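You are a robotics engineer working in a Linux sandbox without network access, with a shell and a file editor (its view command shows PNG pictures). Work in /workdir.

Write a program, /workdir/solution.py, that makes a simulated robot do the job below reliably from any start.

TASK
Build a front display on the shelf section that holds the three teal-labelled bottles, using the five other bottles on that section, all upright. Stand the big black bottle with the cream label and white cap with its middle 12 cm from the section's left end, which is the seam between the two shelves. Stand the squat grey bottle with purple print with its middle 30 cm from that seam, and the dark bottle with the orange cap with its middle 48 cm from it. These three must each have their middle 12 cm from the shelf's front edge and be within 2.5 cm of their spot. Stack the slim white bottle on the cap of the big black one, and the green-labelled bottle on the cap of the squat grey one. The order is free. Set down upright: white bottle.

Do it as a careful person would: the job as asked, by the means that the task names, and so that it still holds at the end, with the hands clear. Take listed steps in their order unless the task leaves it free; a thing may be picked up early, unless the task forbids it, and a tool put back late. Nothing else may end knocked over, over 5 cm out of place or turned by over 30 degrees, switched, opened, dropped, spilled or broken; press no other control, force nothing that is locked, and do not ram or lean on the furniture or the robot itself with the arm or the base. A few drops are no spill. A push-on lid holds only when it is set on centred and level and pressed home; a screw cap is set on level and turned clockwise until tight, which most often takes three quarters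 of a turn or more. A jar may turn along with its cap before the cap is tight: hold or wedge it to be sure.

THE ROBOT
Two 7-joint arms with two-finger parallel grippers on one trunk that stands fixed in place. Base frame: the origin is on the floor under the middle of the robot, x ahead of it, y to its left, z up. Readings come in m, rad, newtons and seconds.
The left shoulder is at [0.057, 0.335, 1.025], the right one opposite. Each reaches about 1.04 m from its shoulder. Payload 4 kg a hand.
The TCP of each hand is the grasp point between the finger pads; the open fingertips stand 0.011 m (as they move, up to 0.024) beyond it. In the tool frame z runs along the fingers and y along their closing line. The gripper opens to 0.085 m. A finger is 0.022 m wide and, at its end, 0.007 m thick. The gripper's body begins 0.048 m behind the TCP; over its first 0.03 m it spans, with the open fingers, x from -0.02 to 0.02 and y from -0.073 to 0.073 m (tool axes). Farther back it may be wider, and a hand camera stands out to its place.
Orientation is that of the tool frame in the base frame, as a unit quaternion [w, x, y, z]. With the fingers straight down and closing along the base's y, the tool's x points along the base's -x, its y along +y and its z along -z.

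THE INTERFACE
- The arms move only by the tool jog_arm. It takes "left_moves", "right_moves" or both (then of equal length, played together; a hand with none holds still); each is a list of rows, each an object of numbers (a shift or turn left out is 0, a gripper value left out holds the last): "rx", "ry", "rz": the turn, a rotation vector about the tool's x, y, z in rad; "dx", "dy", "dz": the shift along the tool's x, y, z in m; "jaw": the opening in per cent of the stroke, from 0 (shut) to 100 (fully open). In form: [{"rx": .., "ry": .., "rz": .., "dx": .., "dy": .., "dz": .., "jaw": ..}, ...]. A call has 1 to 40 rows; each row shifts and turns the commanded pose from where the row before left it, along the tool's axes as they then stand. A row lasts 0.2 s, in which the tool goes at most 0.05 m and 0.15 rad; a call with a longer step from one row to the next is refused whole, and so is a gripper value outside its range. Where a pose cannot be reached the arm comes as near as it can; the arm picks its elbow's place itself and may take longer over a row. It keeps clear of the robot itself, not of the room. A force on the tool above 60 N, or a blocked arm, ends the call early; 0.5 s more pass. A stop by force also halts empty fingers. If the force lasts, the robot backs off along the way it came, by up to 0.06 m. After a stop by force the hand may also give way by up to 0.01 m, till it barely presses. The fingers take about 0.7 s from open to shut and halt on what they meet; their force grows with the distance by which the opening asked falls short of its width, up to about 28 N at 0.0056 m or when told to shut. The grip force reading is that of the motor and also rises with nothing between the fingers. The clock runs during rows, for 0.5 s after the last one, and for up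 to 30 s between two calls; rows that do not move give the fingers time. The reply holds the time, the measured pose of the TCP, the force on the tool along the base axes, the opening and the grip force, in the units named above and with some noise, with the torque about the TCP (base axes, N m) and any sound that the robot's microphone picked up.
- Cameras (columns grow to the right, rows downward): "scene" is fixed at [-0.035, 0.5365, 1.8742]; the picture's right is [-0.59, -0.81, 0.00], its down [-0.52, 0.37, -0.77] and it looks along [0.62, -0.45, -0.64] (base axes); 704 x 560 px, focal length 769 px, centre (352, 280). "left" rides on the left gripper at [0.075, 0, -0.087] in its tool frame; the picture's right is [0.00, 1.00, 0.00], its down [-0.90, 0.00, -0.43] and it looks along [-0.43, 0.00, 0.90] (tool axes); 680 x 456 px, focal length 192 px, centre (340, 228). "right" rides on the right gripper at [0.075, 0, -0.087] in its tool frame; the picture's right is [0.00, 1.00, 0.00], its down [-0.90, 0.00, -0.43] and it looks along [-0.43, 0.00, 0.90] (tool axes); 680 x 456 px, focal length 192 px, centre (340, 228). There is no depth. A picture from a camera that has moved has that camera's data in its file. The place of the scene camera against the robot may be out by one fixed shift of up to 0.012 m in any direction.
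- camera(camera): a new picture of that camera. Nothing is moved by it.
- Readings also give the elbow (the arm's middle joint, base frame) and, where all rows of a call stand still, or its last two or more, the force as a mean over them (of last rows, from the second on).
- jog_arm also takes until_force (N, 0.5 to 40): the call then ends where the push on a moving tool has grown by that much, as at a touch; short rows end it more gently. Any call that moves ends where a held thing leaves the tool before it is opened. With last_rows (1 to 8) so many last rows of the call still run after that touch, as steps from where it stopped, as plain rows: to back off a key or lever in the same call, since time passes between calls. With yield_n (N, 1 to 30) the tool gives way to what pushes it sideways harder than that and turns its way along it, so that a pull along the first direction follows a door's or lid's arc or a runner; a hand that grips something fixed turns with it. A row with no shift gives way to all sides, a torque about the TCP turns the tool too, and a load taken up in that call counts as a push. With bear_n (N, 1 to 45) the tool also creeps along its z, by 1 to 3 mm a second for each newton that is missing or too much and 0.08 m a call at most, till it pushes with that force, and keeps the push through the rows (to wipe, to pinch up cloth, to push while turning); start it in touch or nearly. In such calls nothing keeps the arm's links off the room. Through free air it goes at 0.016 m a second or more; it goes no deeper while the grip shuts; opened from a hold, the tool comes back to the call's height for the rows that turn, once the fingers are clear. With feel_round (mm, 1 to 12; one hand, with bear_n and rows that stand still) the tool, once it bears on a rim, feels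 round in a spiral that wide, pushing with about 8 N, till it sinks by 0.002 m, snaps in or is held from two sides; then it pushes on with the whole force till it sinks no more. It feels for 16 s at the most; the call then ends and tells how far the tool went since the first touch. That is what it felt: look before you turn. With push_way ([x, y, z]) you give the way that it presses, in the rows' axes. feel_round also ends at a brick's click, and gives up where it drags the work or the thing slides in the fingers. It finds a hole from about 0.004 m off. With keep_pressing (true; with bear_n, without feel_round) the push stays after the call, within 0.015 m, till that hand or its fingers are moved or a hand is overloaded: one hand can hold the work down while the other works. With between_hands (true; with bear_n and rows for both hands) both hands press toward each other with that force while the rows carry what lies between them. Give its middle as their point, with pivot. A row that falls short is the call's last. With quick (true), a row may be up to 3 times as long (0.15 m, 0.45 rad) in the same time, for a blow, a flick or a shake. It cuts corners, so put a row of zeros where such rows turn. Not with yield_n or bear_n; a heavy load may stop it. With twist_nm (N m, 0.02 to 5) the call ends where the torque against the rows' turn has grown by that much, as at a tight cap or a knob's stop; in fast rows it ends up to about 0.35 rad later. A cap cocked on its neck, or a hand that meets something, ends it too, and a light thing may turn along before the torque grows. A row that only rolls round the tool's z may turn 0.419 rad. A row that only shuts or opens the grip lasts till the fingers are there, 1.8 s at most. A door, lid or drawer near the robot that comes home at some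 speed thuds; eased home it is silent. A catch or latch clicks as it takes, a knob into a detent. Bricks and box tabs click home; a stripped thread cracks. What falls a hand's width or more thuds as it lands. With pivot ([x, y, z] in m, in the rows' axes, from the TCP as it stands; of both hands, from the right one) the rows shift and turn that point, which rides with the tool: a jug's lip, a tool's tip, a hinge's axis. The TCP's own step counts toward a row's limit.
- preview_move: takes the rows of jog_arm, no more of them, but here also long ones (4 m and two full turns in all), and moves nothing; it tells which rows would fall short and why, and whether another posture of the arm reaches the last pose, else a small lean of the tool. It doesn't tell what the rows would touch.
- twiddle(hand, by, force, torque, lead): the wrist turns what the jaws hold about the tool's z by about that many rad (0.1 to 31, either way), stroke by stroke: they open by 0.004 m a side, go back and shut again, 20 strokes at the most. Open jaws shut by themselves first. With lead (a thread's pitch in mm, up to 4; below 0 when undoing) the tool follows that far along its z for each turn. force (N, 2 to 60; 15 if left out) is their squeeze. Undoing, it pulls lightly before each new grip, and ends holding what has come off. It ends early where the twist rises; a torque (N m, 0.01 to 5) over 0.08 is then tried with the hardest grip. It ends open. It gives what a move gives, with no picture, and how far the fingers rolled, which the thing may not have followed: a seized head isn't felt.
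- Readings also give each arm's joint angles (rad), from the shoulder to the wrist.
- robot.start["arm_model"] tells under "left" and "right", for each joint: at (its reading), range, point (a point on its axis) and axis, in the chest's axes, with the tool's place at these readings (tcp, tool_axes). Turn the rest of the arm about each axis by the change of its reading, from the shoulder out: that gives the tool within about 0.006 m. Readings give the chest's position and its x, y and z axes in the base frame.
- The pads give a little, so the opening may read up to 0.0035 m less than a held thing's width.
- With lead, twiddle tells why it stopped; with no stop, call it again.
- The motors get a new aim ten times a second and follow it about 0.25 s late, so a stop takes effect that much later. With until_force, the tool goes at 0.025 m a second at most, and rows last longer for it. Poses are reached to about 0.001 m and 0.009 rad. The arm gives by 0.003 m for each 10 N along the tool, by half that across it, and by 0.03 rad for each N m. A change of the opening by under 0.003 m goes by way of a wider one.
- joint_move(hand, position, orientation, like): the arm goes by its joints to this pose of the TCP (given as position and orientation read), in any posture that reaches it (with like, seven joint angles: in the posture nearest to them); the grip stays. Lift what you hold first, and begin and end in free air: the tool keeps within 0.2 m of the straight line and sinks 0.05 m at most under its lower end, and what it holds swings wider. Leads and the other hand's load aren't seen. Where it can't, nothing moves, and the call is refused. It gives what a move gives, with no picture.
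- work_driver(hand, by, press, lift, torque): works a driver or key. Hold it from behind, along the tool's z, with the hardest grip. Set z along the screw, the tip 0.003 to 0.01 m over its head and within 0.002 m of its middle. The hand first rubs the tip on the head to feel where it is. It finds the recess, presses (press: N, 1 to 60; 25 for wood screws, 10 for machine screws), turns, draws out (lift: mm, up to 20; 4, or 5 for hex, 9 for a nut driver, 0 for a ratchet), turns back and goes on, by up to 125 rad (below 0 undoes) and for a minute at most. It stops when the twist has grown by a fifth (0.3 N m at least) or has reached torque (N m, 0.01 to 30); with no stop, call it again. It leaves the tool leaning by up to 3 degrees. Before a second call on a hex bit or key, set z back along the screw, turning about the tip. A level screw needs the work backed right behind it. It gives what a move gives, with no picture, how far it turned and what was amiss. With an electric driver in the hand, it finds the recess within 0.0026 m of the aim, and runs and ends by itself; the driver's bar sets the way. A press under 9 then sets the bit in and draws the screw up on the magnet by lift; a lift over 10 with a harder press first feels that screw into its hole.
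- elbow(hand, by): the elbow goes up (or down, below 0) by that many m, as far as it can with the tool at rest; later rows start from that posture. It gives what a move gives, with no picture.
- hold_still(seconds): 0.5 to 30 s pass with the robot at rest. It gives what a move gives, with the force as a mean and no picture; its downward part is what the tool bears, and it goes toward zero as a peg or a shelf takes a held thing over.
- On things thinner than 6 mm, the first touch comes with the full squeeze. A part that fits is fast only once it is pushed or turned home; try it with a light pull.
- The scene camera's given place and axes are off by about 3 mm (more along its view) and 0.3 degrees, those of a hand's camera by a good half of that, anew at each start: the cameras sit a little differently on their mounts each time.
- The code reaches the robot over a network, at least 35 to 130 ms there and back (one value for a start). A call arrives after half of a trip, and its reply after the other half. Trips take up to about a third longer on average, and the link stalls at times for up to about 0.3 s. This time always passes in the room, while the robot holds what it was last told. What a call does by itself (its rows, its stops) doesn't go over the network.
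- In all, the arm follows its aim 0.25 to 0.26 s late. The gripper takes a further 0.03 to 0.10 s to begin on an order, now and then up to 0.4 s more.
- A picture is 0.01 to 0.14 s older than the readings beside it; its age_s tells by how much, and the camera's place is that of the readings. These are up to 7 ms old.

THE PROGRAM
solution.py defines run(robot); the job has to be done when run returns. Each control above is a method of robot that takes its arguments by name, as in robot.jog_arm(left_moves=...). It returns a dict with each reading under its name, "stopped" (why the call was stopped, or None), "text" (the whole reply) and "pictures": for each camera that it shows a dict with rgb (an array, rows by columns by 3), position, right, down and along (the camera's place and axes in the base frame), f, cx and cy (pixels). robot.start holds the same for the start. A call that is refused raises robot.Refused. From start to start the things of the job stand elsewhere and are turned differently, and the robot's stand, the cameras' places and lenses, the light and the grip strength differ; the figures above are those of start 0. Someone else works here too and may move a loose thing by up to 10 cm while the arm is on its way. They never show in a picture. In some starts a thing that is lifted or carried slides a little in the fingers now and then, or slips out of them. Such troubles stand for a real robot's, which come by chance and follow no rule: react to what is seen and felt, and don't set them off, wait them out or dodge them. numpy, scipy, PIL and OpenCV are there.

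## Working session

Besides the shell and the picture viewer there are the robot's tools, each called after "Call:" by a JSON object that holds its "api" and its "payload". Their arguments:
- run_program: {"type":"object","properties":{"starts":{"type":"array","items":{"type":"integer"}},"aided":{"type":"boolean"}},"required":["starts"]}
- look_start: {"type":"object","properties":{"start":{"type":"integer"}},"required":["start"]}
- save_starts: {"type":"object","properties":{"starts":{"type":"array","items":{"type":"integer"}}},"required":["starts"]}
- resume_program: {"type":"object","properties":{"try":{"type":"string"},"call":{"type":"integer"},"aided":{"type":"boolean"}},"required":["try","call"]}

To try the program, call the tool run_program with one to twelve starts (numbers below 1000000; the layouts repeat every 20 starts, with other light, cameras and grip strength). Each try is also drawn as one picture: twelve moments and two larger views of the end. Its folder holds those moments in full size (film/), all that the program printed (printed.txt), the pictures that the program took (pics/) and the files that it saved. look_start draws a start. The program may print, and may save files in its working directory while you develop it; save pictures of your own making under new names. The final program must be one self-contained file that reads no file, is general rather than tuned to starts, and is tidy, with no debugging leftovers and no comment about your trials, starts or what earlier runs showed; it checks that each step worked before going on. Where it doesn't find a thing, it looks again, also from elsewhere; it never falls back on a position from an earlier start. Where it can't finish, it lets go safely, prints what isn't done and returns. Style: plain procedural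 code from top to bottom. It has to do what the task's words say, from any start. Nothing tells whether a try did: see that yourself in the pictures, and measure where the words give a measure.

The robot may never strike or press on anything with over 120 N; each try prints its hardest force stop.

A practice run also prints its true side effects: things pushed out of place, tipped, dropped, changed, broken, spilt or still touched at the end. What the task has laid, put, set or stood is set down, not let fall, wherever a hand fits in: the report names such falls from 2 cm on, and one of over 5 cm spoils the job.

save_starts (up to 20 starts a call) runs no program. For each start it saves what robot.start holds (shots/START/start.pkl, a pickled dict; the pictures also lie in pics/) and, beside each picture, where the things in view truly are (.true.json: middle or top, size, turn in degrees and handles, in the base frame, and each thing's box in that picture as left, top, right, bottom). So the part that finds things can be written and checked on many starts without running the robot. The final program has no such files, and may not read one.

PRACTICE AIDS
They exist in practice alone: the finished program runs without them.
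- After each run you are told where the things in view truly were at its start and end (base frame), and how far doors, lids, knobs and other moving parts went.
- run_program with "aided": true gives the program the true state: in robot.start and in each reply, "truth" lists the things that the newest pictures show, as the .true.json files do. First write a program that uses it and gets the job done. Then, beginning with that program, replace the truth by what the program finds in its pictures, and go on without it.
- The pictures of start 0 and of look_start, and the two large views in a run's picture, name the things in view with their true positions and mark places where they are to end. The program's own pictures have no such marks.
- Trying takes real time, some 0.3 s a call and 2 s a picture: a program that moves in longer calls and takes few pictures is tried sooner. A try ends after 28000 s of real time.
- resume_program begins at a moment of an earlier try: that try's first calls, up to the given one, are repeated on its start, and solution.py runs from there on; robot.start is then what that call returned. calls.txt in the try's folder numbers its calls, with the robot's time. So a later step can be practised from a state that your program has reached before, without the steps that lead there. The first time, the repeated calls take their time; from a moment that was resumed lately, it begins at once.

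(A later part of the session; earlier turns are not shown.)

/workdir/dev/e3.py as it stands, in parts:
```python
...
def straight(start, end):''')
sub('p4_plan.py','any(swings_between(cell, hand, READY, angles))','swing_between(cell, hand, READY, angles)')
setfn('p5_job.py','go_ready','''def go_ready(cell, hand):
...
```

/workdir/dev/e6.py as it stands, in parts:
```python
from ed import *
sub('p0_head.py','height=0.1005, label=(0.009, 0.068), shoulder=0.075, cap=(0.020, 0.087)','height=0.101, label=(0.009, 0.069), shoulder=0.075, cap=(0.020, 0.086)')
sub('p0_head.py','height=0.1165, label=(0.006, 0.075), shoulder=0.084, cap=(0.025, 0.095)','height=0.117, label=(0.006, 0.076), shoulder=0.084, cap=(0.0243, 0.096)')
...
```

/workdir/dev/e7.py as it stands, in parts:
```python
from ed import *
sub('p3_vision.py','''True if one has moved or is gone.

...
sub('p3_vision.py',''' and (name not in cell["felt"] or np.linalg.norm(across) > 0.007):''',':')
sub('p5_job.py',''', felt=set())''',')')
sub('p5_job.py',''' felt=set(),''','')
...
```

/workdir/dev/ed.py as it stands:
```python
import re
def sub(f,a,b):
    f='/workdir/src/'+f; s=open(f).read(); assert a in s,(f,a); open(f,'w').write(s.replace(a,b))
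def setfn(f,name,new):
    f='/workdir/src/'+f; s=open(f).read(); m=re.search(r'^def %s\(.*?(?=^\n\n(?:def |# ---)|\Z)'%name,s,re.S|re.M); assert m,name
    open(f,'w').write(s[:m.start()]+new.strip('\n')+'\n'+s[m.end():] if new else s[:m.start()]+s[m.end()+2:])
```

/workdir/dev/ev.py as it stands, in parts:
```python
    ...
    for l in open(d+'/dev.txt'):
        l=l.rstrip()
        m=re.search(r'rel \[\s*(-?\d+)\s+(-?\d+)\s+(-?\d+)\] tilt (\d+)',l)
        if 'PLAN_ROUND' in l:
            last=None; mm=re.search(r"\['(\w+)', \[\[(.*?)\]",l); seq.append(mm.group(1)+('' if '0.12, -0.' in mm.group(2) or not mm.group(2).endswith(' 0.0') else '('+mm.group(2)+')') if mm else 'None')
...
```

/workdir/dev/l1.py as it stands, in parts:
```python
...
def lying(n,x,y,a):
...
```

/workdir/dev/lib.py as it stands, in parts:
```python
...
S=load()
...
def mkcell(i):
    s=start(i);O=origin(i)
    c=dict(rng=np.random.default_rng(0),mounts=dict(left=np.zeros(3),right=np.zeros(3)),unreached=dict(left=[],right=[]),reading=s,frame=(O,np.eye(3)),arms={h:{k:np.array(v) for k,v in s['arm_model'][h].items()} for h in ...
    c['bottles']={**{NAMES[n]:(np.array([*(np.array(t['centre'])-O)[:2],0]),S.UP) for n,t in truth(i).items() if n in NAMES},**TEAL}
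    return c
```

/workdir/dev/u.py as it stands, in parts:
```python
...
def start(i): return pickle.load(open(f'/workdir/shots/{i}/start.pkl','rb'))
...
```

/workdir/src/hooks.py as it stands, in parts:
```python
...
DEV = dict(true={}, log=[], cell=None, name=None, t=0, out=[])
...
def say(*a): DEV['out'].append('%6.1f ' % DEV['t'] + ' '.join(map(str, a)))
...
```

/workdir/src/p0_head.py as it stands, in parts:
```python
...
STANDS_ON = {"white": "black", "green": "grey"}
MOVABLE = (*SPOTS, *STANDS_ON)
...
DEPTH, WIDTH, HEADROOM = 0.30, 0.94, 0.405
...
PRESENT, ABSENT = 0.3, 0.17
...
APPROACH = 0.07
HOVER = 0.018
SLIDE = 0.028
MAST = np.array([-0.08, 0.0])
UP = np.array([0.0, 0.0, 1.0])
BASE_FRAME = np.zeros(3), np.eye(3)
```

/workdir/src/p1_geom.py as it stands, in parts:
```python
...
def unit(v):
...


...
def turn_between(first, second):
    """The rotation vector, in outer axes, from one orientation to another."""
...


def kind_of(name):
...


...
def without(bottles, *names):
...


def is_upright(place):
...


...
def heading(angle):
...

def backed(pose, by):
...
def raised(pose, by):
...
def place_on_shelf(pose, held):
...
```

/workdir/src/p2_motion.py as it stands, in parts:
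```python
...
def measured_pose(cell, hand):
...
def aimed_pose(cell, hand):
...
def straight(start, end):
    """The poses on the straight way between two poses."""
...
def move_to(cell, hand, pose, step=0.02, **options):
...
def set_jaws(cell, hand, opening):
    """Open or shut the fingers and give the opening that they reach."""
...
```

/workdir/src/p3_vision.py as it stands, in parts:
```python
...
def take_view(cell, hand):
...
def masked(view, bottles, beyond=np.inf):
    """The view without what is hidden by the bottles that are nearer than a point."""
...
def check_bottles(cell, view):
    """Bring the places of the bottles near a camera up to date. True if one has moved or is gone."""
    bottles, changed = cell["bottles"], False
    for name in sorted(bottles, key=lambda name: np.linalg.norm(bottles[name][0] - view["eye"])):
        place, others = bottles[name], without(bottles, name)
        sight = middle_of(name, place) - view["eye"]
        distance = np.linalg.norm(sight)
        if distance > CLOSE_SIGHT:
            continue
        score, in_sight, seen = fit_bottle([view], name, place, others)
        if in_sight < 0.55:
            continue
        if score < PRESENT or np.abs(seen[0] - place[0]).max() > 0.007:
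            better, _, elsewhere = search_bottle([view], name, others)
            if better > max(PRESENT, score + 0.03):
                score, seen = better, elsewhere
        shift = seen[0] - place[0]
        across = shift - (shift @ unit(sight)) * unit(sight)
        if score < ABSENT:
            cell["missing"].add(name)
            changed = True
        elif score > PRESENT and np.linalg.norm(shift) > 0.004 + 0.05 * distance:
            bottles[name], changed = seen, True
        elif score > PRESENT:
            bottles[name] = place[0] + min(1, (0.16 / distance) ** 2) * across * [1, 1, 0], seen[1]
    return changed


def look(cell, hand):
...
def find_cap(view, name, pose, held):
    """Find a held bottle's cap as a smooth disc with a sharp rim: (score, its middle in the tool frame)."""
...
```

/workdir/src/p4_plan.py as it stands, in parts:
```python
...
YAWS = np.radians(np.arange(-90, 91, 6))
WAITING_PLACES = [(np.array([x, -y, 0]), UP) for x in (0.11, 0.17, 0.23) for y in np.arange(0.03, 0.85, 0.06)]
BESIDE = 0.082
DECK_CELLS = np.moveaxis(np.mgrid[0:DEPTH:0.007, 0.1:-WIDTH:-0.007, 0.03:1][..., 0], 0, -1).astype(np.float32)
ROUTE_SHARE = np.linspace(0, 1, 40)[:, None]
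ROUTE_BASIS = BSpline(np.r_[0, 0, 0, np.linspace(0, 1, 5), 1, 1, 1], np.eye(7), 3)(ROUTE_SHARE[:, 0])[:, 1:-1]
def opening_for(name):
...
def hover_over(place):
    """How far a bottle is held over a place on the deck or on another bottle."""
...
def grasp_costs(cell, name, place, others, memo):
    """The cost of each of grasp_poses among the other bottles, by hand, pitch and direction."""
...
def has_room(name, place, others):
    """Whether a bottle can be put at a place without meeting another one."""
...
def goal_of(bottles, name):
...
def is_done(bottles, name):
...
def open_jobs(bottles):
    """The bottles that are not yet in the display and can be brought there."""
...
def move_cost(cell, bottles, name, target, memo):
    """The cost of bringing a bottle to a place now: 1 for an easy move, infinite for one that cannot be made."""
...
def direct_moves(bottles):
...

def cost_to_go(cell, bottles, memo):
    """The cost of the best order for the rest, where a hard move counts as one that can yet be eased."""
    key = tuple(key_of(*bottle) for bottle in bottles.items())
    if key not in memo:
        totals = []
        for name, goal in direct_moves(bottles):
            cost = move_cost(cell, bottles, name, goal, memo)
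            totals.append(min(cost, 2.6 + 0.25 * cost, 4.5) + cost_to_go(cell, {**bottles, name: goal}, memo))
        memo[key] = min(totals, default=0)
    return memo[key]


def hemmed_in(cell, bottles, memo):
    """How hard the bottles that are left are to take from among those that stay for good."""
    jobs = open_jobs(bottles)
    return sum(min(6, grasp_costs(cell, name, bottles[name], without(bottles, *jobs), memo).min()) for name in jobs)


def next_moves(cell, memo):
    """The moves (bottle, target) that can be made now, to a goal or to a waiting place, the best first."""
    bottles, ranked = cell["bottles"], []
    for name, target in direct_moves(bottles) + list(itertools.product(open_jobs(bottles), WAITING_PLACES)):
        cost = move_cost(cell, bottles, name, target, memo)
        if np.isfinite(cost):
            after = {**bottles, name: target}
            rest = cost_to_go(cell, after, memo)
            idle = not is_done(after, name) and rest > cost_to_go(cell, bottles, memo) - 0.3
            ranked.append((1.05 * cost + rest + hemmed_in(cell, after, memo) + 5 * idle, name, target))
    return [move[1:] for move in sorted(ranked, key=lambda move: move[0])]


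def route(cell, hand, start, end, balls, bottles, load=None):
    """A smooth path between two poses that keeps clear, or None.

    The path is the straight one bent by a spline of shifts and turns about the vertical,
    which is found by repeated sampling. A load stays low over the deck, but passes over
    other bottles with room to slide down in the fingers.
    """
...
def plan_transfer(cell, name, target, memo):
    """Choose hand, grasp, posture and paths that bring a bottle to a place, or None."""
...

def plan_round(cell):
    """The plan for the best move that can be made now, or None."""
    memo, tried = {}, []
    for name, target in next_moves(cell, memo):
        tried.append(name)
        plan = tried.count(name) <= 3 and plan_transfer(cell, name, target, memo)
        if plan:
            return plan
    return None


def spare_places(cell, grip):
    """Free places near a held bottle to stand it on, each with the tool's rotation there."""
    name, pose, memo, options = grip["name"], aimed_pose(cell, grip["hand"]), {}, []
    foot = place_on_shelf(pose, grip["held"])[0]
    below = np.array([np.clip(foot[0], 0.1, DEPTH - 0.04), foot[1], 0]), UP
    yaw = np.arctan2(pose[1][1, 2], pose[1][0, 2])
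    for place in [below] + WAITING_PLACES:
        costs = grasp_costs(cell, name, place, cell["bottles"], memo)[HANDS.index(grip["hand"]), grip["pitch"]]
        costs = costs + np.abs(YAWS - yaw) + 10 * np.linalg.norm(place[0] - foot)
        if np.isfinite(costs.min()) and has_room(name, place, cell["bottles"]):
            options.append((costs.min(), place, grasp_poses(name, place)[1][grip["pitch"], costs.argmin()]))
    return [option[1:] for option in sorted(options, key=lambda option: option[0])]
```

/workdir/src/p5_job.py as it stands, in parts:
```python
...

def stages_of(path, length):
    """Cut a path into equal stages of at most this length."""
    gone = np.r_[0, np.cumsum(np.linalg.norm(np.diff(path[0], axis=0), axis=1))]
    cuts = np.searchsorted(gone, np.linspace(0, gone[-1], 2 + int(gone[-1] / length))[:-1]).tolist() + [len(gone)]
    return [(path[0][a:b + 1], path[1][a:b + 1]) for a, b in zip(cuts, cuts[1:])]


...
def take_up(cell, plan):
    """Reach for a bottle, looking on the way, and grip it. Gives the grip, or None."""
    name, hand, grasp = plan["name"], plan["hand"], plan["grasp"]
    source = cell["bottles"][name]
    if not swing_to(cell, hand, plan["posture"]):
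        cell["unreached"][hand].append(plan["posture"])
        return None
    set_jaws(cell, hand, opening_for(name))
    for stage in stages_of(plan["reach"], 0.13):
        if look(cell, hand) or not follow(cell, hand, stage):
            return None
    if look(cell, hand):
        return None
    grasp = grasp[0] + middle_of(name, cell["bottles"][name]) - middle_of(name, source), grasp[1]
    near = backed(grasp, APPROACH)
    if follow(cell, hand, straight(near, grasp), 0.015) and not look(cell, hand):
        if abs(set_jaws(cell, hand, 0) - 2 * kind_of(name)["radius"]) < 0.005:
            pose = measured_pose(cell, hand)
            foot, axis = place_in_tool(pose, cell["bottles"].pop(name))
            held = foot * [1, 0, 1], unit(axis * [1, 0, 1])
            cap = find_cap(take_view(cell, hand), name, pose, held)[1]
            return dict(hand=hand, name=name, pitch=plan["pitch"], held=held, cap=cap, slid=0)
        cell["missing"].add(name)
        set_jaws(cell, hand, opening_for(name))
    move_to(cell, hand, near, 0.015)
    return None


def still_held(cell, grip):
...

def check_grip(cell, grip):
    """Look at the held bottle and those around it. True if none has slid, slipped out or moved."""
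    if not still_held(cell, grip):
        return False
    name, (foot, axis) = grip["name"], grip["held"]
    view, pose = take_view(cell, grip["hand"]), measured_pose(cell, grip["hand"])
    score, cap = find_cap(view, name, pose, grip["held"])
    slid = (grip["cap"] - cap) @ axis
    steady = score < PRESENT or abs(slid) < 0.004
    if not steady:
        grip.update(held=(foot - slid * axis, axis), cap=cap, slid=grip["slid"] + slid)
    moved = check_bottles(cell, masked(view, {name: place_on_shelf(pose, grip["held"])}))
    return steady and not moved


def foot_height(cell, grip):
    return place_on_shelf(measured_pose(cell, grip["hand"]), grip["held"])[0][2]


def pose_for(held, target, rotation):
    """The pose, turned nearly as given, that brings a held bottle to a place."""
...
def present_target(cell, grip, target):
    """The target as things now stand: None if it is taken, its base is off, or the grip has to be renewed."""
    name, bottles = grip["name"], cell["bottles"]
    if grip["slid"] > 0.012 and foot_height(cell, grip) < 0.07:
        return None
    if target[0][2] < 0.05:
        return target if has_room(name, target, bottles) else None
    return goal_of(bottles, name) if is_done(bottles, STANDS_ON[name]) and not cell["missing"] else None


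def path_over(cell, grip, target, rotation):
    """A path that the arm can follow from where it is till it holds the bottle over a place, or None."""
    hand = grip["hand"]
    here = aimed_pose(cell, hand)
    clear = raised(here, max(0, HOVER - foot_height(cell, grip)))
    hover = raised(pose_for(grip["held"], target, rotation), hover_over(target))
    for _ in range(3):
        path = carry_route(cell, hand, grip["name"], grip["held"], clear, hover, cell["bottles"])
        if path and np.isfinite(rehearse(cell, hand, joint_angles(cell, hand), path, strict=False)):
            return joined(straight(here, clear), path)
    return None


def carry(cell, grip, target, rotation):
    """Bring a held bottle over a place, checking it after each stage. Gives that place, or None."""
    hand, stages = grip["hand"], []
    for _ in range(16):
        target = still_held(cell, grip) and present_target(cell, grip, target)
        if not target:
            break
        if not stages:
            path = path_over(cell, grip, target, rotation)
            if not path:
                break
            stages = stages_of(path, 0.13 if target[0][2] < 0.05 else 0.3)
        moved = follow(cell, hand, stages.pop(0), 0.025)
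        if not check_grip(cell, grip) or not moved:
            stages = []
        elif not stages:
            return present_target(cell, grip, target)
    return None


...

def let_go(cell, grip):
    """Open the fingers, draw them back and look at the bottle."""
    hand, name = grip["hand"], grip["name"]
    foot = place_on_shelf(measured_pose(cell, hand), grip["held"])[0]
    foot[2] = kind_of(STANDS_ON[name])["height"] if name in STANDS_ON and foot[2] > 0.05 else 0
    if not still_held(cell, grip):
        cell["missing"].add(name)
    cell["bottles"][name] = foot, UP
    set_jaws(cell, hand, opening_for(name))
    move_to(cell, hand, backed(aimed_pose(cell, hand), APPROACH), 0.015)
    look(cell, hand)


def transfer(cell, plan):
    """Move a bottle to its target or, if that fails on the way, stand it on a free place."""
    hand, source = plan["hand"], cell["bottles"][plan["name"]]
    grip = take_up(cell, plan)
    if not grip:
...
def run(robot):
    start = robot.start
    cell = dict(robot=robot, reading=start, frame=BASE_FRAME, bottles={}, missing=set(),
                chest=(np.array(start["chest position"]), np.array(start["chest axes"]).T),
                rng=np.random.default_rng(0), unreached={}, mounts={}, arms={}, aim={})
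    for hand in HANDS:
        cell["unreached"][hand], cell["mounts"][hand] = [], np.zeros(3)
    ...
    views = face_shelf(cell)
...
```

```bash
cd /workdir && cat > /tmp/e.py <<'E'
import sys; sys.path.insert(0,'/workdir/dev')
from ed import *
setfn('p4_plan.py','hemmed_in','''
def hemmed_in(cell, bottles, jobs, memo):
    """How hard the bottles that are left of these jobs are to take from among the other ones."""
    left = [name for name in jobs if not is_done(bottles, name)]
    return sum(min(6, grasp_costs(cell, name, bottles[name], without(bottles, *left), memo).min()) for name in left)
''')
setfn('p4_plan.py','next_moves','''
def next_moves(cell, memo):
    """The moves (bottle, target, is it a detour) that can be made now, the best first.

    A bottle goes to its goal or to a waiting place. One that is in place only makes way for one that is shut in.
    """
    bottles, jobs, ranked = cell["bottles"], open_jobs(cell["bottles"]), []
    shut_in = hemmed_in(cell, bottles, jobs, memo)
    movers = [name for name in MOVABLE if name in bottles] if shut_in > 3 else jobs
    for name, target in direct_moves(bottles) + list(itertools.product(movers, WAITING_PLACES)):
        cost = move_cost(cell, bottles, name, target, memo)
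        if np.isfinite(cost):
            after = {**bottles, name: target}
            rest = cost_to_go(cell, after, memo) + hemmed_in(cell, after, jobs, memo)
            idle = not is_done(after, name) and rest > cost_to_go(cell, bottles, memo) + shut_in - 0.3
            if name in jobs or not idle:
                ranked.append((1.05 * cost + rest + 5 * idle, name, target, idle or name not in jobs))
    return [move[1:] for move in sorted(ranked, key=lambda move: move[0])]
''')
setfn('p4_plan.py','plan_round','''
def plan_round(cell):
    """The plan for the best move that can be made now, or None."""
    memo, tried = {}, []
    for name, target, detour in next_moves(cell, memo):
        if tried.count(name) < 3 and cell["detours"] + detour <= MOST_DETOURS:
            tried.append(name)
            plan = plan_transfer(cell, name, target, memo)
            if plan:
                cell["detours"] += detour
                return plan
    return None
''')
sub('p4_plan.py','BESIDE = 0.082\n','BESIDE = 0.082\nMOST_DETOURS = 4\n')
sub('p4_plan.py','''        costs = costs + np.abs(YAWS - yaw) + 10 * np.linalg.norm(place[0] - foot)
''','''        doubtful = any(np.linalg.norm(place[0] - cell["bottles"][lost][0]) < 0.16 for lost in cell["missing"])
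        costs = costs + np.abs(YAWS - yaw) + 10 * np.linalg.norm(place[0] - foot) + 3 * doubtful
''')
sub('p5_job.py','bottles={}, missing=set(),\n','bottles={}, missing=set(), detours=0,\n')
sub('p3_vision.py','''        if score < ABSENT:
            cell["missing"].add(name)''','''        if score < ABSENT and name not in cell["missing"]:
            cell["missing"].add(name)''')
setfn('p5_job.py','check_grip','''
def check_grip(cell, grip):
    """Look at the held bottle and those around it. True if none has slid, slipped out or moved."""
    if not still_held(cell, grip):
        return False
    hand, name, (foot, axis) = grip["hand"], grip["name"], grip["held"]
    view, pose = take_view(cell, hand), measured_pose(cell, hand)
    score, cap = find_cap(view, name, pose, grip["held"])
    if score < PRESENT:
        caught_by_cap = cell["reading"][hand + "_gripper_width"] < 2 * kind_of(name)["radius"] - 0.005
        cap = grip["cap"] - caught_by_cap * (grip["cap"] @ axis) * axis
    slid = (grip["cap"] - cap) @ axis
    steady = abs(slid) < 0.004
    if not steady:
        grip.update(held=(foot - slid * axis, axis), cap=cap, slid=grip["slid"] + slid)
    moved = check_bottles(cell, masked(view, {name: place_on_shelf(pose, grip["held"])}))
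    return steady and not moved
''')
setfn('p5_job.py','foot_height','''
def held_foot(cell, grip):
    return place_on_shelf(measured_pose(cell, grip["hand"]), grip["held"])[0]


def is_over(cell, grip, place):
    offset = held_foot(cell, grip) - place[0]
    return np.linalg.norm(offset[:2]) < 0.015 and offset[2] < hover_over(place) + 0.01
''')
sub('p5_job.py','if grip["slid"] > 0.012 and foot_height(cell, grip) < 0.07:','if grip["slid"] > 0.012 and not is_over(cell, grip, target):')
sub('p5_job.py','''    clear = raised(here, max(0, HOVER - foot_height(cell, grip)))
    hover = raised(pose_for(grip["held"], target, rotation), hover_over(target))
''','''    hover = raised(pose_for(grip["held"], target, rotation), hover_over(target))
    if is_over(cell, grip, target) and np.linalg.norm(turn_between(here[1], hover[1])) < 0.1:
        return straight(here, hover)
    clear = raised(here, max(0, HOVER - foot_height(cell, grip)))
''')
sub('p5_job.py','foot_height(cell, grip)','held_foot(cell, grip)[2]')
sub('p5_job.py','''    foot = place_on_shelf(measured_pose(cell, hand), grip["held"])[0]
''','''    foot = held_foot(cell, grip)
''')
sub('p5_job.py','stages_of(path, 0.13 if target[0][2] < 0.05 else 0.3)','stages_of(path)')
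sub('p5_job.py','stages_of(plan["reach"], 0.13)','stages_of(plan["reach"])')
sub('p5_job.py','''def stages_of(path, length):
    """Cut a path into equal stages of at most this length."""''','''def stages_of(path):
    """Cut a path into short, equal stages."""''')
sub('p5_job.py','int(gone[-1] / length)','int(gone[-1] / STAGE)')
sub('p0_head.py','SLIDE = 0.028\n','SLIDE = 0.028\nSTAGE = 0.13\n')
E
python3 /tmp/e.py && python3 - <<'E'
s=open('/workdir/dev/ev.py').read()
s=s.replace("        l=l.rstrip()\n","        l=l.rstrip()\n        if 'TRUE MOVE' in l and l.endswith(' 90') and re.search(r'-0\\.0[12]\\d*\\s*\\]',l) or 'NOTE missing' in l or 'slid 0.000' in l: continue\n")
open('/workdir/dev/ev.py','w').write(s)
E
./build.sh; cat dev/t5.py; cat > dev/l2.py <<'E'
from l1 import *
def play(st,**kw):
    c=mkcell(st);B=c['bottles'];c['detours']=0
    for n in ('black','white','grey'): B[n]=S.goal_of(B,n)
    B['orange']=np.array([.17,-.51,0]),S.UP; B.update(kw); out=[]; t=time.time()
    for _ in range(15):
        p=S.plan_round(c)
        if not p: break
        B[p['name']]=p['stops'][-1][0]; out.append('%s%s%s%d'%(p['name'],B[p['name']][0][:2].round(2),p['hand'][0],p['pitch']))
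    print(st,*out,S.open_jobs(B),round(time.time()-t),flush=True)
play(1,green=(np.array([.19,-.348,0]),S.UP))
play(0,green=lying('green',.176,-.36,22))
play(15,green=lying('green',.162,-.345,44))
play(6,green=(np.array([.2,-.3,0]),S.UP))
play(6,green=(np.array([.2,-.13,0]),S.UP))
E
python3 dev/l2.py
```

```text
1442 ../solution.py
from lib import *
bp=S.best_posture;ST={}
def bp2(*a):
    r=bp(*a);ST[id(r[1])]=r;return r
S.best_posture=bp2
for i in map(int,sys.argv[1:]):
    c=mkcell(i);print(i,end=' ');t=time.time();B=c['bottles']
    for _ in range(12):
        m=S.plan_round(c)
        if not m: break
        p=m;n=p['name'];tg=p['stops'][-1][0];o=S.without(B,n);held=S.place_in_tool(p['grasp'],B[n])
        H=[S.raised(q,S.hover_over(a)) for a,q in [(B[n],p['grasp'])]+p['stops']];r=S.joined(*[S.carry_route(c,p['hand'],n,held,a,b,o) for a,b in zip(H,H[1:])])
        hi=np.linalg.norm(np.diff(r[0],axis=0),axis=1)[r[0][1:,2]-p['grasp'][0][2]>.045].sum()
        g=min(S.clearance(r,S.hand_balls(2*S.kind_of(n)['radius']),o).min(),S.clearance(r,S.bottle_balls(n,held),o,False).min(),S.clearance(p['grasp'],S.hand_balls(S.opening_for(n)),o))
        st=ST[id(p['posture'])][0]
        print(n[:4]+('' if S.is_done({**B,n:tg},n) else '(%.0f %.0f)'%tuple(100*tg[0][:2])),p['hand'][0]+str(p['pitch'])+(' g%.0f'%(1000*g) if g<.012 else '')+(' HI%.0f'%(100*hi) if hi else '')+'b'*(len(H)-2)+(' X' if r[0][:,0].min()<.08 else '')+(' st%.1f'%st if st>.5 else ''),end=' | ');B[n]=tg
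    print('t%.0f'%(time.time()-t),S.open_jobs(B) or '',flush=True)
1 grey[ 0.23 -0.63]r4 green[ 0.17 -0.75]l4 grey[ 0.12 -0.3 ]r4 green[ 0.12 -0.3 ]r4 orange[ 0.12 -0.48]r4 [] 10
0 grey[ 0.23 -0.21]l4 orange[ 0.12 -0.48]r4 grey[ 0.12 -0.3 ]l4 grey[ 0.23 -0.21]l4 grey[ 0.12 -0.3 ]l4 grey[ 0.23 -0.21]l4 grey[ 0.12 -0.3 ]l4 grey[ 0.23 -0.21]l4 grey[ 0.12 -0.3 ]l4 ['green'] 17
15 grey[ 0.11 -0.21]l4 orange[ 0.12 -0.48]r4 grey[ 0.12 -0.3 ]l4 grey[ 0.11 -0.21]l4 grey[ 0.12 -0.3 ]l4 grey[ 0.11 -0.21]l4 grey[ 0.12 -0.3 ]l4 grey[ 0.11 -0.21]l4 grey[ 0.12 -0.3 ]l4 ['green'] 17
6 grey[ 0.11 -0.39]r4 green[ 0.11 -0.21]l4 orange[ 0.12 -0.48]r4 grey[ 0.12 -0.3 ]r4 green[ 0.12 -0.3 ]l4 [] 9
6 orange[ 0.12 -0.48]r4 ['green'] 3
```

```bash
cd /workdir && cat > /tmp/e.py <<'E'
import sys; sys.path.insert(0,'/workdir/dev')
from ed import *
setfn('p4_plan.py','plan_round','''
def plan_round(cell):
    """The plan for the best move that can be made now, or None. A bottle makes one detour at most."""
    memo, tried = {}, []
    for name, target, detour in next_moves(cell, memo):
        if tried.count(name) == 3 or detour and name in cell["detoured"]:
            continue
        tried.append(name)
        plan = plan_transfer(cell, name, target, memo)
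        if plan:
            if detour:
                cell["detoured"].add(name)
            return plan
    return None
''')
sub('p4_plan.py','MOST_DETOURS = 4\n','')
sub('p5_job.py','detours=0,','detoured=set(),')
E
python3 /tmp/e.py; sed -i 's/c=dict(rng=/c=dict(detoured=set(),missing=set(),rng=/' dev/lib.py
cat > src/stress.py <<'E'


# ======== development stress hooks ========
_ST = dict(rng=None, rounds=0, blind=0)
MODES = ('drop',)
_run2, _plan2, _follow2, _check2 = run, plan_round, follow, check_bottles
def run(robot):
    rng = _ST['rng'] = np.random.default_rng(int(abs(sum(robot.start['left_position']) + sum(robot.start['right_wrist_force'])) * 1e4))
    _ST['move_at'] = set(rng.choice(7, 3, replace=False).tolist()) if 'move' in MODES else set()
    _ST['drop'] = {'white': rng.uniform(.025, .055), 'green': rng.uniform(.03, .11)} if 'drop' in MODES else {}
    _run2(robot)
def plan_round(cell):
    rng, B = _ST['rng'], cell['bottles']
    plan = _plan2(cell)
    if _ST['rounds'] in _ST['move_at'] and plan:
        n = plan['name'] if rng.random() < .7 else rng.choice([k for k in open_jobs(B)])
        for _ in range(200):
            p = B[n][0] + rng.uniform(.02, .1) * heading(rng.uniform(0, 6.28)), B[n][1]
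            if .08 < p[0][0] < .265 and is_upright(p) and has_room(n, p, without(B, n)):
                say('NOTE fake move', n, B[n][0], p[0]); B[n] = p; _ST['blind'] = rng.integers(0, 3); say('NOTE blind', _ST['blind'])
                plan = _plan2(cell); break
    _ST['rounds'] += 1
    return plan
def check_bottles(cell, view):
    if _ST['blind'] > 0:
        _ST['blind'] -= 1; return False
    return _check2(cell, view)
def follow(cell, hand, path, step=0.035, **kw):
    n = DEV['name']
    if n in _ST['drop'] and cell['reading'][hand + '_grasp_force'] > 5 and path[0][-1][2] - path[0][0][2] > .03 and path[0][-2][2] > .046 + _ST['drop'][n]:
        k = max(2, int(np.argmax(path[0][:, 2] > .046 + _ST['drop'].pop(n))))
        _follow2(cell, hand, (path[0][:k], path[1][:k]), step)
        say('NOTE fake drop', n, path[0][k])
        set_jaws(cell, hand, cell['reading'][hand + '_gripper_width'] + .005); set_jaws(cell, hand, 0)
        path = path[0][k:], path[1][k:]
    return _follow2(cell, hand, path, step, **kw)
E
./build.sh hooks.py stress.py; (timeout 550 python3 dev/t5.py 0 1 2 3 4 5 6 7 8 9 > /tmp/a.txt 2>&1 &); timeout 550 python3 dev/t5.py 10 11 12 13 14 15 16 17 18 19 > /tmp/b.txt 2>&1; sleep 20; cat /tmp/a.txt /tmp/b.txt
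```

```text
1555 ../solution.py
0 oran(17 -51) l4 | gree(23 -81) r4 | blac l4 | whit l4 HI19b | grey r4 | gree r4 HI15b | oran r4 | t24 
1 oran(17 -51) r4 | gree(23 -81) r4 | blac l5 | whit l5 g10 HI18b | grey r4 | gree r4 HI15b | oran r4 | t25 
2 oran(17 -51) l5 | whit(11 -33) l4 g12 st0.7 | blac l5 | whit l4 HI18b | gree(11 -75) l4 | grey r5 | gree l4 HI15b | oran l4 | t35 
3 gree(17 -51) l4 | oran(23 -81) r4 | blac l5 | whit l4 HI18b | grey r4 | gree l4 HI15b | oran r4 | t26 
4 oran(17 -51) r4 | gree(23 -81) r4 | blac l4 | whit l5 g10 HI18b | grey r4 | gree r4 HI15b | oran r4 | t26 
5 oran(17 -51) r4 | gree(23 -81) r4 | blac l4 | whit l5 g10 HI18b | grey r4 | gree r4 HI15b | oran r4 | t25 
6 gree(17 -51) r4 | oran(11 -75) r4 | blac l4 | whit l4 HI19b | grey r5 | gree r4 HI16b | oran r4 | t25 
7 gree(17 -51) r4 | oran(11 -75) r4 | blac l4 | whit l4 HI19b | grey r5 | gree r4 HI16b | oran r4 | t26 
8 oran(17 -51) l4 | gree(11 -75) l4 | blac l4 | whit l4 HI19b | grey l5 | gree l4 HI15b | oran l4 | t30 
9 oran(17 -51) r4 | gree(11 -75) r4 g4 | blac l4 | whit l4 HI19b | grey r5 | gree r4 HI15b | oran r4 | t29 
10 oran(17 -51) r4 | gree(11 -75) r4 | blac l4 | whit l4 HI18b | grey r5 | gree r4 HI15b | oran r4 | t23 
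11 gree(17 -51) l4 | oran(11 -75) l4 | blac l4 | whit l4 HI18b | grey r4 | gree r4 HI15b | oran r4 | t23 
12 oran(17 -51) l4 | gree(23 -81) r4 | blac l5 | whit l4 HI18b | grey r4 st0.7 | gree r5 HI15b | oran l4 | t28 
13 gree(17 -51) r4 g7 | oran(11 -75) r4 | blac l4 | whit l4 HI19b | grey r5 | gree r4 HI16b | oran r4 | t25 
14 oran(17 -51) r4 | gree(23 -81) r4 | blac l4 | whit l4 HI18b | grey r4 | gree r4 HI15b | oran r4 | t24 
15 oran(17 -51) r4 | gree(23 -81) r4 | blac l5 | whit l5 g10 HI18b | grey r4 | gree r4 HI15b | oran r4 | t26 
16 gree(17 -51) r4 | oran(11 -75) r4 | blac l4 | whit l4 HI19b | grey r5 | gree r4 HI16b | oran r4 | t25 
17 oran(17 -51) r4 | gree(11 -75) r4 | blac l4 | whit l4 HI18b | grey r5 | gree r4 HI15b | oran r4 | t26 
18 gree(17 -51) r4 | oran(11 -75) r4 | blac l4 | whit l4 HI19b | grey r5 | gree r4 HI16b | oran r4 | t26 
19 oran(17 -51) r4 | gree(23 -81) r4 st0.6 | blac l4 | whit l4 g8 HI18b | grey r4 | gree r4 HI16b | oran r5 | t28 
```

Call:
{"api": "run_program", "payload": {"starts": [40206,40415,40502,40612], "aided": true}}

```text
start 40206: the program ran to its end; ended at 514 s after 280 calls; force stops 0; side effects: spirulina low tipped; picture: runs/014_start40206/film.png
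truly, at the start (base frame, m): collagen bottle middle [0.873, 0.257, 0.987], turned -98.0 degrees; right bay main shelf top [0.76, -0.171, 0.93], turned -90.0 degrees; zinc bottle middle [0.87, -0.34, 0.972], turned -100.0 degrees; lutein bottle middle [0.812, 0.172, 0.979], turned -178.0 degrees; calcium bottle middle [0.871, 0.05, 0.976], turned -115.0 degrees; spirulina bottle middle [0.84, -0.03, 0.974], turned -90.0 degrees; price card middle [0.652, -0.155, 0.93], turned -92.0 degrees; price card middle [0.635, 0.238, 0.93], turned -82.0 degrees; price card middle [0.643, 0.03, 0.93], turned -89.0 degrees
truly, at the end (base frame, m): collagen bottle middle [0.729, 0.179, 0.987], turned -98.0 degrees; right bay main shelf top [0.76, -0.171, 0.93], turned -90.0 degrees; zinc bottle middle [0.729, -0.002, 0.972], turned -100.0 degrees; lutein bottle middle [0.727, -0.182, 0.979], turned -177.0 degrees; calcium bottle middle [0.73, 0.177, 1.093], turned -131.0 degrees; spirulina bottle middle [0.821, -0.043, 0.956], turned -63.0 degrees; price card middle [0.645, -0.36, 0.93], turned -88.0 degrees; price card middle [0.647, 0.492, 0.93], turned -92.0 degrees; price card middle [0.635, 0.238, 0.93], turned -82.0 degrees
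Not in place: green.

start 40415: the program ran to its end; ended at 1171 s after 608 calls; force stops 0; side effects: spirulina low tipped; spirulina low was dropped, not set down; picture: runs/014_start40415/film.png
truly, at the start (base frame, m): collagen bottle middle [0.773, 0.357, 0.987], turned -98.0 degrees; right bay main shelf top [0.66, -0.071, 0.93], turned -90.0 degrees; zinc bottle middle [0.77, -0.24, 0.972], turned -100.0 degrees; lutein bottle middle [0.706, 0.198, 0.979], turned -94.0 degrees; calcium bottle middle [0.782, 0.164, 0.976], turned -68.0 degrees; spirulina bottle middle [0.74, 0.07, 0.974], turned -90.0 degrees; price card middle [0.552, -0.055, 0.93], turned -92.0 degrees; price card middle [0.545, -0.26, 0.93], turned -88.0 degrees; price card middle [0.543, 0.13, 0.93], turned -89.0 degrees; price card middle [0.535, 0.338, 0.93], turned -82.0 degrees; bottle cap middle [0.721, -0.03, 1.017], turned -115.0 degrees; bottle cap middle [0.706, 0.198, 1.024], turned -94.0 degrees; fish oil bottle middle [0.721, -0.03, 0.975], turned -115.0 degrees
truly, at the end (base frame, m): collagen bottle middle [0.629, 0.28, 0.987], turned -92.0 degrees; right bay main shelf top [0.66, -0.071, 0.93], turned -90.0 degrees; zinc bottle middle [0.629, 0.101, 0.972], turned -94.0 degrees; lutein bottle middle [0.63, -0.079, 0.979], turned -88.0 degrees; calcium bottle middle [0.629, 0.279, 1.093], turned -60.0 degrees; spirulina bottle middle [0.639, 0.026, 0.956], turned -67.0 degrees; bottle cap middle [0.629, 0.279, 1.133], turned -60.0 degrees; price card middle [0.535, 0.338, 0.93], turned -82.0 degrees; bottle cap middle [0.629, 0.28, 1.036], turned -92.0 degrees; price card middle [0.545, -0.26, 0.93], turned -88.0 degrees; price card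 middle [0.547, 0.592, 0.93], turned -92.0 degrees; price card middle [0.543, 0.13, 0.93], turned -89.0 degrees
Not in place: green.

start 40502: the program ran to its end; ended at 569 s after 291 calls; force stops 0; side effects: spirulina low tipped; picture: runs/014_start40502/film.png
truly, at the start (base frame, m): collagen bottle middle [0.673, 0.457, 0.987], turned -98.0 degrees; right bay main shelf top [0.56, 0.03, 0.93], turned -90.0 degrees; zinc bottle middle [0.67, -0.14, 0.972], turned -100.0 degrees; lutein bottle middle [0.617, 0.318, 0.979], turned 114.0 degrees; calcium bottle middle [0.655, 0.234, 0.976], turned -92.0 degrees; spirulina bottle middle [0.64, 0.17, 0.974], turned -90.0 degrees; price card middle [0.443, 0.231, 0.93], turned -89.0 degrees; price card middle [0.435, 0.438, 0.93], turned -82.0 degrees; bottle cap middle [0.617, 0.318, 1.024], turned 114.0 degrees; bottle cap middle [0.655, 0.234, 1.016], turned -92.0 degrees; price card middle [0.445, -0.16, 0.93], turned -88.0 degrees; bottle cap middle [0.64, 0.17, 1.013], turned -90.0 degrees; bottle cap middle [0.673, 0.457, 1.036], turned -98.0 degrees; price card middle [0.452, 0.045, 0.93], turned -92.0 degrees; bottle cap middle [0.67, -0.14, 1.009], turned -100.0 degrees; bottle cap middle [0.621, 0.07, 1.017], turned -115.0 degrees
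truly, at the end (base frame, m): collagen bottle middle [0.527, 0.38, 0.987], turned -140.0 degrees; right bay main shelf top [0.56, 0.03, 0.93], turned -90.0 degrees; zinc bottle middle [0.528, 0.201, 0.972], turned -95.0 degrees; lutein bottle middle [0.53, 0.02, 0.979], turned 125.0 degrees; calcium bottle middle [0.526, 0.38, 1.093], turned -128.0 degrees; spirulina bottle middle [0.636, 0.137, 0.956], turned 100.0 degrees; bottle cap middle [0.526, 0.38, 1.133], turned -128.0 degrees; bottle cap middle [0.527, 0.38, 1.036], turned -140.0 degrees; price card middle [0.435, 0.438, 0.93], turned -82.0 degrees; bottle cap middle [0.528, 0.201, 1.009], turned -95.0 degrees; price card middle [0.443, 0.231, 0.93], turned -89.0 degrees; price card middle [0.445, -0.16, 0.93], turned -88.0 degrees; price card middle [0.446, 0.692, 0.93], turned -92.0 degrees; bottle cap middle [0.597, 0.13, 0.956], turned 100.0 degrees; bottle cap middle [0.625, 0.668, 1.032], turned -90.0 degrees
Not in place: green.

start 40612: the program ran to its end; ended at 731 s after 416 calls; force stops 0; side effects: none; picture: runs/014_start40612/film.png
truly, at the start (base frame, m): collagen bottle middle [0.673, 0.357, 0.987], turned -98.0 degrees; right bay main shelf top [0.56, -0.071, 0.93], turned -90.0 degrees; zinc bottle middle [0.67, -0.24, 0.972], turned -100.0 degrees; lutein bottle middle [0.62, 0.26, 0.979], turned -90.0 degrees; calcium bottle middle [0.662, 0.18, 0.976], turned -68.0 degrees; spirulina bottle middle [0.64, 0.07, 0.974], turned -90.0 degrees; price card middle [0.452, -0.055, 0.93], turned -92.0 degrees; price card middle [0.445, -0.26, 0.93], turned -88.0 degrees; price card middle [0.447, 0.592, 0.93], turned -92.0 degrees; bottle cap middle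 [0.621, -0.03, 1.017], turned -115.0 degrees; bottle cap middle [0.573, 0.628, 1.032], turned -95.0 degrees; bottle cap middle [0.664, -0.075, 1.017], turned -90.0 degrees; fish oil bottle middle [0.621, -0.03, 0.975], turned -115.0 degrees; iron bottle middle [0.573, 0.628, 0.985], turned -95.0 degrees; bottle cap middle [0.677, -0.016, 1.017], turned -95.0 degrees; price card middle [0.443, 0.13, 0.93], turned -89.0 degrees
truly, at the end (base frame, m): collagen bottle middle [0.53, 0.282, 0.987], turned -88.0 degrees; right bay main shelf top [0.56, -0.071, 0.93], turned -90.0 degrees; zinc bottle middle [0.53, 0.101, 0.972], turned -100.0 degrees; lutein bottle middle [0.529, -0.079, 0.979], turned -102.0 degrees; calcium bottle middle [0.53, 0.281, 1.093], turned -60.0 degrees; spirulina bottle middle [0.53, 0.101, 1.062], turned -153.0 degrees; bottle cap middle [0.53, 0.281, 1.133], turned -60.0 degrees; bottle cap middle [0.53, 0.282, 1.036], turned -88.0 degrees; price card middle [0.445, -0.26, 0.93], turned -88.0 degrees; bottle cap middle [0.53, 0.101, 1.101], turned -153.0 degrees; price card middle [0.447, 0.592, 0.93], turned -92.0 degrees; bottle cap middle [0.573, 0.628, 1.032], turned -95.0 degrees; bottle cap middle [0.625, 0.568, 1.032], turned -90.0 degrees; price card middle [0.443, 0.13, 0.93], turned -89.0 degrees; bottle cap middle [0.53, 0.101, 1.009], turned -100.0 degrees; bottle cap middle [0.529, -0.079, 1.024], turned -102.0 degrees
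The display is built.
```

```bash
cd /workdir && for d in runs/014*; do python3 dev/ev.py $d | cut -c1-150 | (head -32; echo ...; tail -1); done
```

```text
== runs/014_start40206
 237.5 NOTE fake drop white [ 0.121 -0.214  0.091]
 238.8 TRUE MOVE white [ 0.125 -0.217  0.038] -> [ 0.124 -0.218  0.   ] [0. 0. 1.] 0
 240.2    jog_a l [ 0.119 -0.219  0.088] w 35.4  white SLIDE -49 rel [  5   2 -87] tilt 0
 242.5 NOTE slid 0.040
 242.5 SET_DOWN False cpu 0.9
 391.6 NOTE fake drop green [ 0.128 -0.385  0.09 ]
 392.8 TRUE MOVE green [ 0.131 -0.385  0.042] -> [ 0.172 -0.363  0.026] [0.894 0.447 0.   ] 90
 394.5    jog_a r [ 0.125 -0.387  0.087] w 0.0 q green SLIDE -45 rel [ 46  24 -61] tilt 90
 396.5    jog_a r [ 0.116 -0.383  0.136] w 0.0 q green SLIDE -61 rel [  56   20 -110] tilt 90
 396.5 SET_DOWN False cpu 0.8
green(0.17, -0.51, 0.0) orange(0.11, -0.75, 0.0) black white white grey green orange None None
...
== runs/014_start40415
 142.1    jog_a r [ 0.096 -0.49   0.063] w 51.6  green(0.23, -0.81, 0.0) SLIDE -43 rel [  5  -1 -62] tilt 2
 142.1 NOTE slid 0.018
 142.1 SET_DOWN False cpu 1.1
 187.1    jog_a r [ 0.12  -0.608  0.062] w 51.7  green(0.23, -0.81, 0.0) SLIDE -43 rel [  5  -1 -61] tilt 1
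 187.1 NOTE slid 0.018
 187.1 SET_DOWN False cpu 0.9
 325.6 NOTE fake drop white [ 0.129 -0.207  0.093]
 326.8 TRUE MOVE white [ 0.132 -0.206  0.043] -> [ 0.156 -0.229  0.007] [0.22  0.196 0.955] 18
 328.4    jog_a l [ 0.129 -0.207  0.088] w 0.0 q white SLIDE -45 rel [ 28  -9 -65] tilt 90
 328.4 TRUE MOVE white [ 0.156 -0.229  0.007] -> [ 0.157 -0.216  0.023] [0.388 0.922 0.   ] 90
 330.7    jog_a l [ 0.136 -0.197  0.156] w 0.0 q white SLIDE -65 rel [  21  -19 -133] tilt 90
 330.7 SET_DOWN False cpu 0.8
 432.8 NOTE other posture [ 0.16 -0.72 -0.41  2.04 -0.3  -0.13  0.52]
 458.7 NOTE other posture [-2.1   1.   -1.86  1.77 -0.29 -0.37  1.14]
 489.2    jog_a r [ 0.133 -0.689  0.061] w 51.5  green SLIDE -43 rel [  4   1 -51] tilt 0
 489.2 NOTE slid 0.007
 499.1 SET_DOWN False cpu 0.0
 759.2 NOTE fake drop green [ 0.108 -0.379  0.132]
 760.5 TRUE MOVE green [ 0.112 -0.379  0.076] -> [ 0.088 -0.39   0.026] [0.923 0.385 0.   ] 90
 762.1    jog_a l [ 0.107 -0.379  0.119] w 0.0 q green SLIDE -43 rel [-19 -12 -93] tilt 90
 763.8    jog_a l [ 0.109 -0.376  0.143] w 0.0 q green SLIDE -93 rel [ -20  -15 -117] tilt 90
 763.8 SET_DOWN False cpu 0.8
 931.6    jog_a l [ 0.036 -0.32   0.076] w 61.3  black(0.11, -0.63, 0.0) SLIDE -56 rel [  4  -2 -60] tilt 0
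 931.6 NOTE slid 0.004
1008.5    jog_a l [ 0.175 -0.171  0.029] w 44.6  white(0.11, -0.03, 0.0) SLIDE None rel [-16 -46  -7] tilt 90
1010.8    jog_a l [ 0.175 -0.173  0.042] w 44.6  white(0.11, -0.03, 0.0) SLIDE -7 rel [-17 -47  -6] tilt 90
1015.4    jog_a l [ 0.123 -0.099  0.06 ] w 44.6  white(0.11, -0.03, 0.0) SLIDE -6 rel [ -2 -45 -19] tilt 73
1023.8    jog_a l [ 0.105 -0.022  0.067] w 44.6  white(0.11, -0.03, 0.0) SLIDE -19 rel [  4  -5 -51] tilt 1
1069.5    jog_a r [ 0.196 -0.329  0.16 ] w 61.2  black SLIDE -56 rel [  3   2 -65] tilt 2
1069.5 NOTE slid 0.010
orange(0.17, -0.51, 0.0) green(0.23, -0.81, 0.0) green(0.23, -0.81, 0.0) green(0.23, -0.81, 0.0) black white grey green grey(0.23, -0.33, 0.0) orange 
...
== runs/014_start40502
 129.1 NOTE other posture [-2.9   0.85 -1.47  2.08  0.05 -1.47  0.78]
 313.9 NOTE fake drop white [ 0.128 -0.211  0.104]
 315.1 TRUE MOVE white [ 0.128 -0.211  0.05 ] -> [ 0.133 -0.215  0.   ] [0. 0. 1.] 0
 316.3    jog_a l [ 0.125 -0.215  0.097] w 35.5  white SLIDE -47 rel [  5   4 -97] tilt 1
 318.5 NOTE slid 0.050
 318.5 SET_DOWN False cpu 0.9
 376.9    jog_a l [ 0.129 -0.204  0.166] w 44.8  white SLIDE -47 rel [  4   3 -59] tilt 1
 376.9 NOTE slid 0.011
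 477.7 NOTE other posture [-1.42  1.37 -2.12  2.38  0.17  0.07  0.16]
 510.4 NOTE fake drop green [ 0.214 -0.338  0.095]
 511.6 TRUE MOVE green [ 0.221 -0.337  0.037] -> [ 0.269 -0.358  0.026] [-0.983 -0.181  0.   ] 90
 513.2    jog_a l [ 0.22  -0.332  0.081] w 0.0 q green SLIDE -45 rel [ 49 -24 -55] tilt 90
 515.7    jog_a l [ 0.179 -0.366  0.162] w 0.0 q green SLIDE -55 rel [  91   10 -136] tilt 90
 515.7 SET_DOWN False cpu 0.8
grey(0.17, -0.33, 0.0) orange white(0.11, -0.21, 0.0) black white white grey green None
...
== runs/014_start40612
 196.6    jog_a l [ 0.187 -0.082  0.077] w 61.9  black SLIDE -57 rel [ 13   1 -77] tilt 0
 196.6 NOTE slid 0.019
 196.6 SET_DOWN False cpu 0.9
 243.1    jog_a l [ 0.114 -0.122  0.075] w 61.7  black SLIDE -58 rel [  6   2 -62] tilt 1
 243.1 NOTE slid 0.005
 295.8 NOTE fake drop white [ 0.152 -0.213  0.09 ]
 296.9 TRUE MOVE white [ 0.156 -0.212  0.037] -> [ 0.155 -0.212  0.   ] [0. 0. 1.] 0
 298.1    jog_a l [ 0.152 -0.213  0.085] w 35.4  white SLIDE -47 rel [  3   2 -85] tilt 0
 299.5 NOTE slid 0.040
 299.5 SET_DOWN False cpu 0.9
 465.8 NOTE fake drop green [ 0.136 -0.368  0.161]
 466.9    jog_a r [ 0.136 -0.371  0.151] w 56.5  !! ['heard: thud']
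 466.9 TRUE MOVE green [ 0.14  -0.37   0.106] -> [ 0.179 -0.318  0.027] [0.745 0.668 0.   ] 89
 468.5    jog_a r [ 0.136 -0.371  0.151] w 0.2 q green SLIDE -45 rel [ -20  184 -169] tilt 90
 470.9    jog_a r [ 0.116 -0.299  0.178] w 0.2 q green SLIDE -169 rel [ -34   85 -153] tilt 90
 470.9 SET_DOWN False cpu 1.0
 475.1 LOOK True cpu 0.2
 582.5    jog_a l [ 0.118 -0.116  0.209] w 44.2  white(0.23, -0.03, 0.0) SLIDE -46 rel [  3  -2 -60] tilt 0
 582.5 NOTE slid 0.014
 582.5 SET_DOWN False cpu 0.0
 629.2    jog_a r [ 0.114 -0.188  0.03 ] w 52.1  green SLIDE None rel [-32 -25  -4] tilt 90
 631.4    jog_a r [ 0.113 -0.188  0.047] w 52.1  green SLIDE -4 rel [-32 -25  -4] tilt 90
 634.9    jog_a r [ 0.193 -0.241  0.065] w 52.1  green SLIDE -4 rel [-30 -25 -11] tilt 79
 639.2    jog_a r [ 0.186 -0.26   0.149] w 52.1  green SLIDE -11 rel [-15 -14 -35] tilt 37
 642.8    jog_a r [ 0.116 -0.301  0.174] w 52.1  green SLIDE -35 rel [  3   2 -41] tilt 2
orange(0.17, -0.51, 0.0) green(0.23, -0.81, 0.0) black black white white grey green orange white(0.23, -0.03, 0.0) green white None None
...
```

```bash
cd /workdir && awk '$1>488 && $1<500' runs/014_start40415/dev.txt | grep -v "TRUE MOVE" | cut -c1-130; cp -r src keep/src014; cat > /tmp/e.py <<'E'
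import sys; sys.path.insert(0,'/workdir/dev')
from ed import *
sub('p4_plan.py','''def cost_to_go(''','''def waiting_moves(bottles, names):
    """Moves to the waiting places. A bottle that has fallen over may also wait lying, its foot to the front."""
    fallen = [name for name in names if not is_upright(bottles[name])]
    return list(itertools.product(names, WAITING_PLACES)) + [
        (name, (foot + kind_of(name)["radius"] * UP, heading(0.0)))
        for name in fallen for foot, _ in WAITING_PLACES if foot[0] < DEPTH / 2]


def cost_to_go(''')
sub('p4_plan.py','direct_moves(bottles) + list(itertools.product(movers, WAITING_PLACES))','direct_moves(bottles) + waiting_moves(bottles, movers)')
setfn('p5_job.py','let_go','''
def let_go(cell, grip):
    """Open the fingers, draw them back and look at the bottle."""
    hand, name = grip["hand"], grip["name"]
    foot, axis = place_on_shelf(measured_pose(cell, hand), grip["held"])
    if is_upright((foot, axis)):
        foot[2] = kind_of(STANDS_ON[name])["height"] if name in STANDS_ON and foot[2] > 0.05 else 0
        cell["bottles"][name] = foot, UP
    else:
        foot[2] = kind_of(name)["radius"]
        cell["bottles"][name] = foot, unit(axis * [1, 1, 0])
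    if not still_held(cell, grip):
        cell["missing"].add(name)
    set_jaws(cell, hand, opening_for(name))
    move_to(cell, hand, backed(aimed_pose(cell, hand), APPROACH), 0.015)
    look(cell, hand)
''')
E
python3 /tmp/e.py; sed -i '/^play(/d' dev/l2.py; cat >> dev/l2.py <<'E'
play(0,green=lying('green',.176,-.36,22))
play(15,green=lying('green',.162,-.345,44))
play(6,green=lying('green',.211,-.343,27))
play(15,green=lying('green',.129,-.374,23))
play(2,green=lying('green',.226,-.364,190))
E
timeout 560 python3 dev/l2.py
```

```text
 489.2    jog_a r [ 0.133 -0.689  0.061] w 51.5 q [-0.9  0.8 -1.2  2.2 -0.3 -0.7  0.9] rel [  4   1 -51] tilt 0 
 489.2    camera right #99
 489.2 CHECK_GRIP False cpu 0.3
 489.2 NOTE slid 0.007
 489.2 NOTE missing {'white'}
 493.1    jog_a r [ 0.104 -0.581  0.069] w 51.5 q [-0.6  0.7 -1.1  2.3 -0.4 -0.8  0.9] rel [  5   2 -51] tilt 0 
 493.1    camera right #100
 493.1 NOTE missing {'white'}
 496.2    jog_a r [ 0.097 -0.472  0.069] w 51.5 q [-0.2  0.7 -1.1  2.2 -0.7 -1.   0.9] rel [  5   2 -50] tilt 0 
 496.2    camera right #101
 496.2 NOTE missing {'white'}
 499.1    jog_a r [ 0.089 -0.38   0.069] w 51.5 q [-0.1  0.8 -1.1  2.1 -0.7 -0.9  1. ] rel [  5   3 -50] tilt 0 
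 499.1    camera right #102
 499.1 NOTE missing {'white'}
 499.1 CARRY [[0.095, -0.377, 0.0], [0.0, 0.0, 1.0]] cpu 3.6
 499.1 CARRY None cpu 0.0
 499.1 SET_DOWN False cpu 0.0
0 grey[ 0.23 -0.21]l4 orange[ 0.12 -0.48]r4 grey[ 0.12 -0.3 ]l4 ['green'] 5
15 grey[ 0.11 -0.21]l4 orange[ 0.12 -0.48]r4 grey[ 0.12 -0.3 ]l4 ['green'] 5
6 orange[ 0.12 -0.48]r4 ['green'] 3
15 green[ 0.12 -0.3 ]r1 orange[ 0.12 -0.48]r4 [] 8
2 orange[ 0.12 -0.48]l4 ['green'] 3
```

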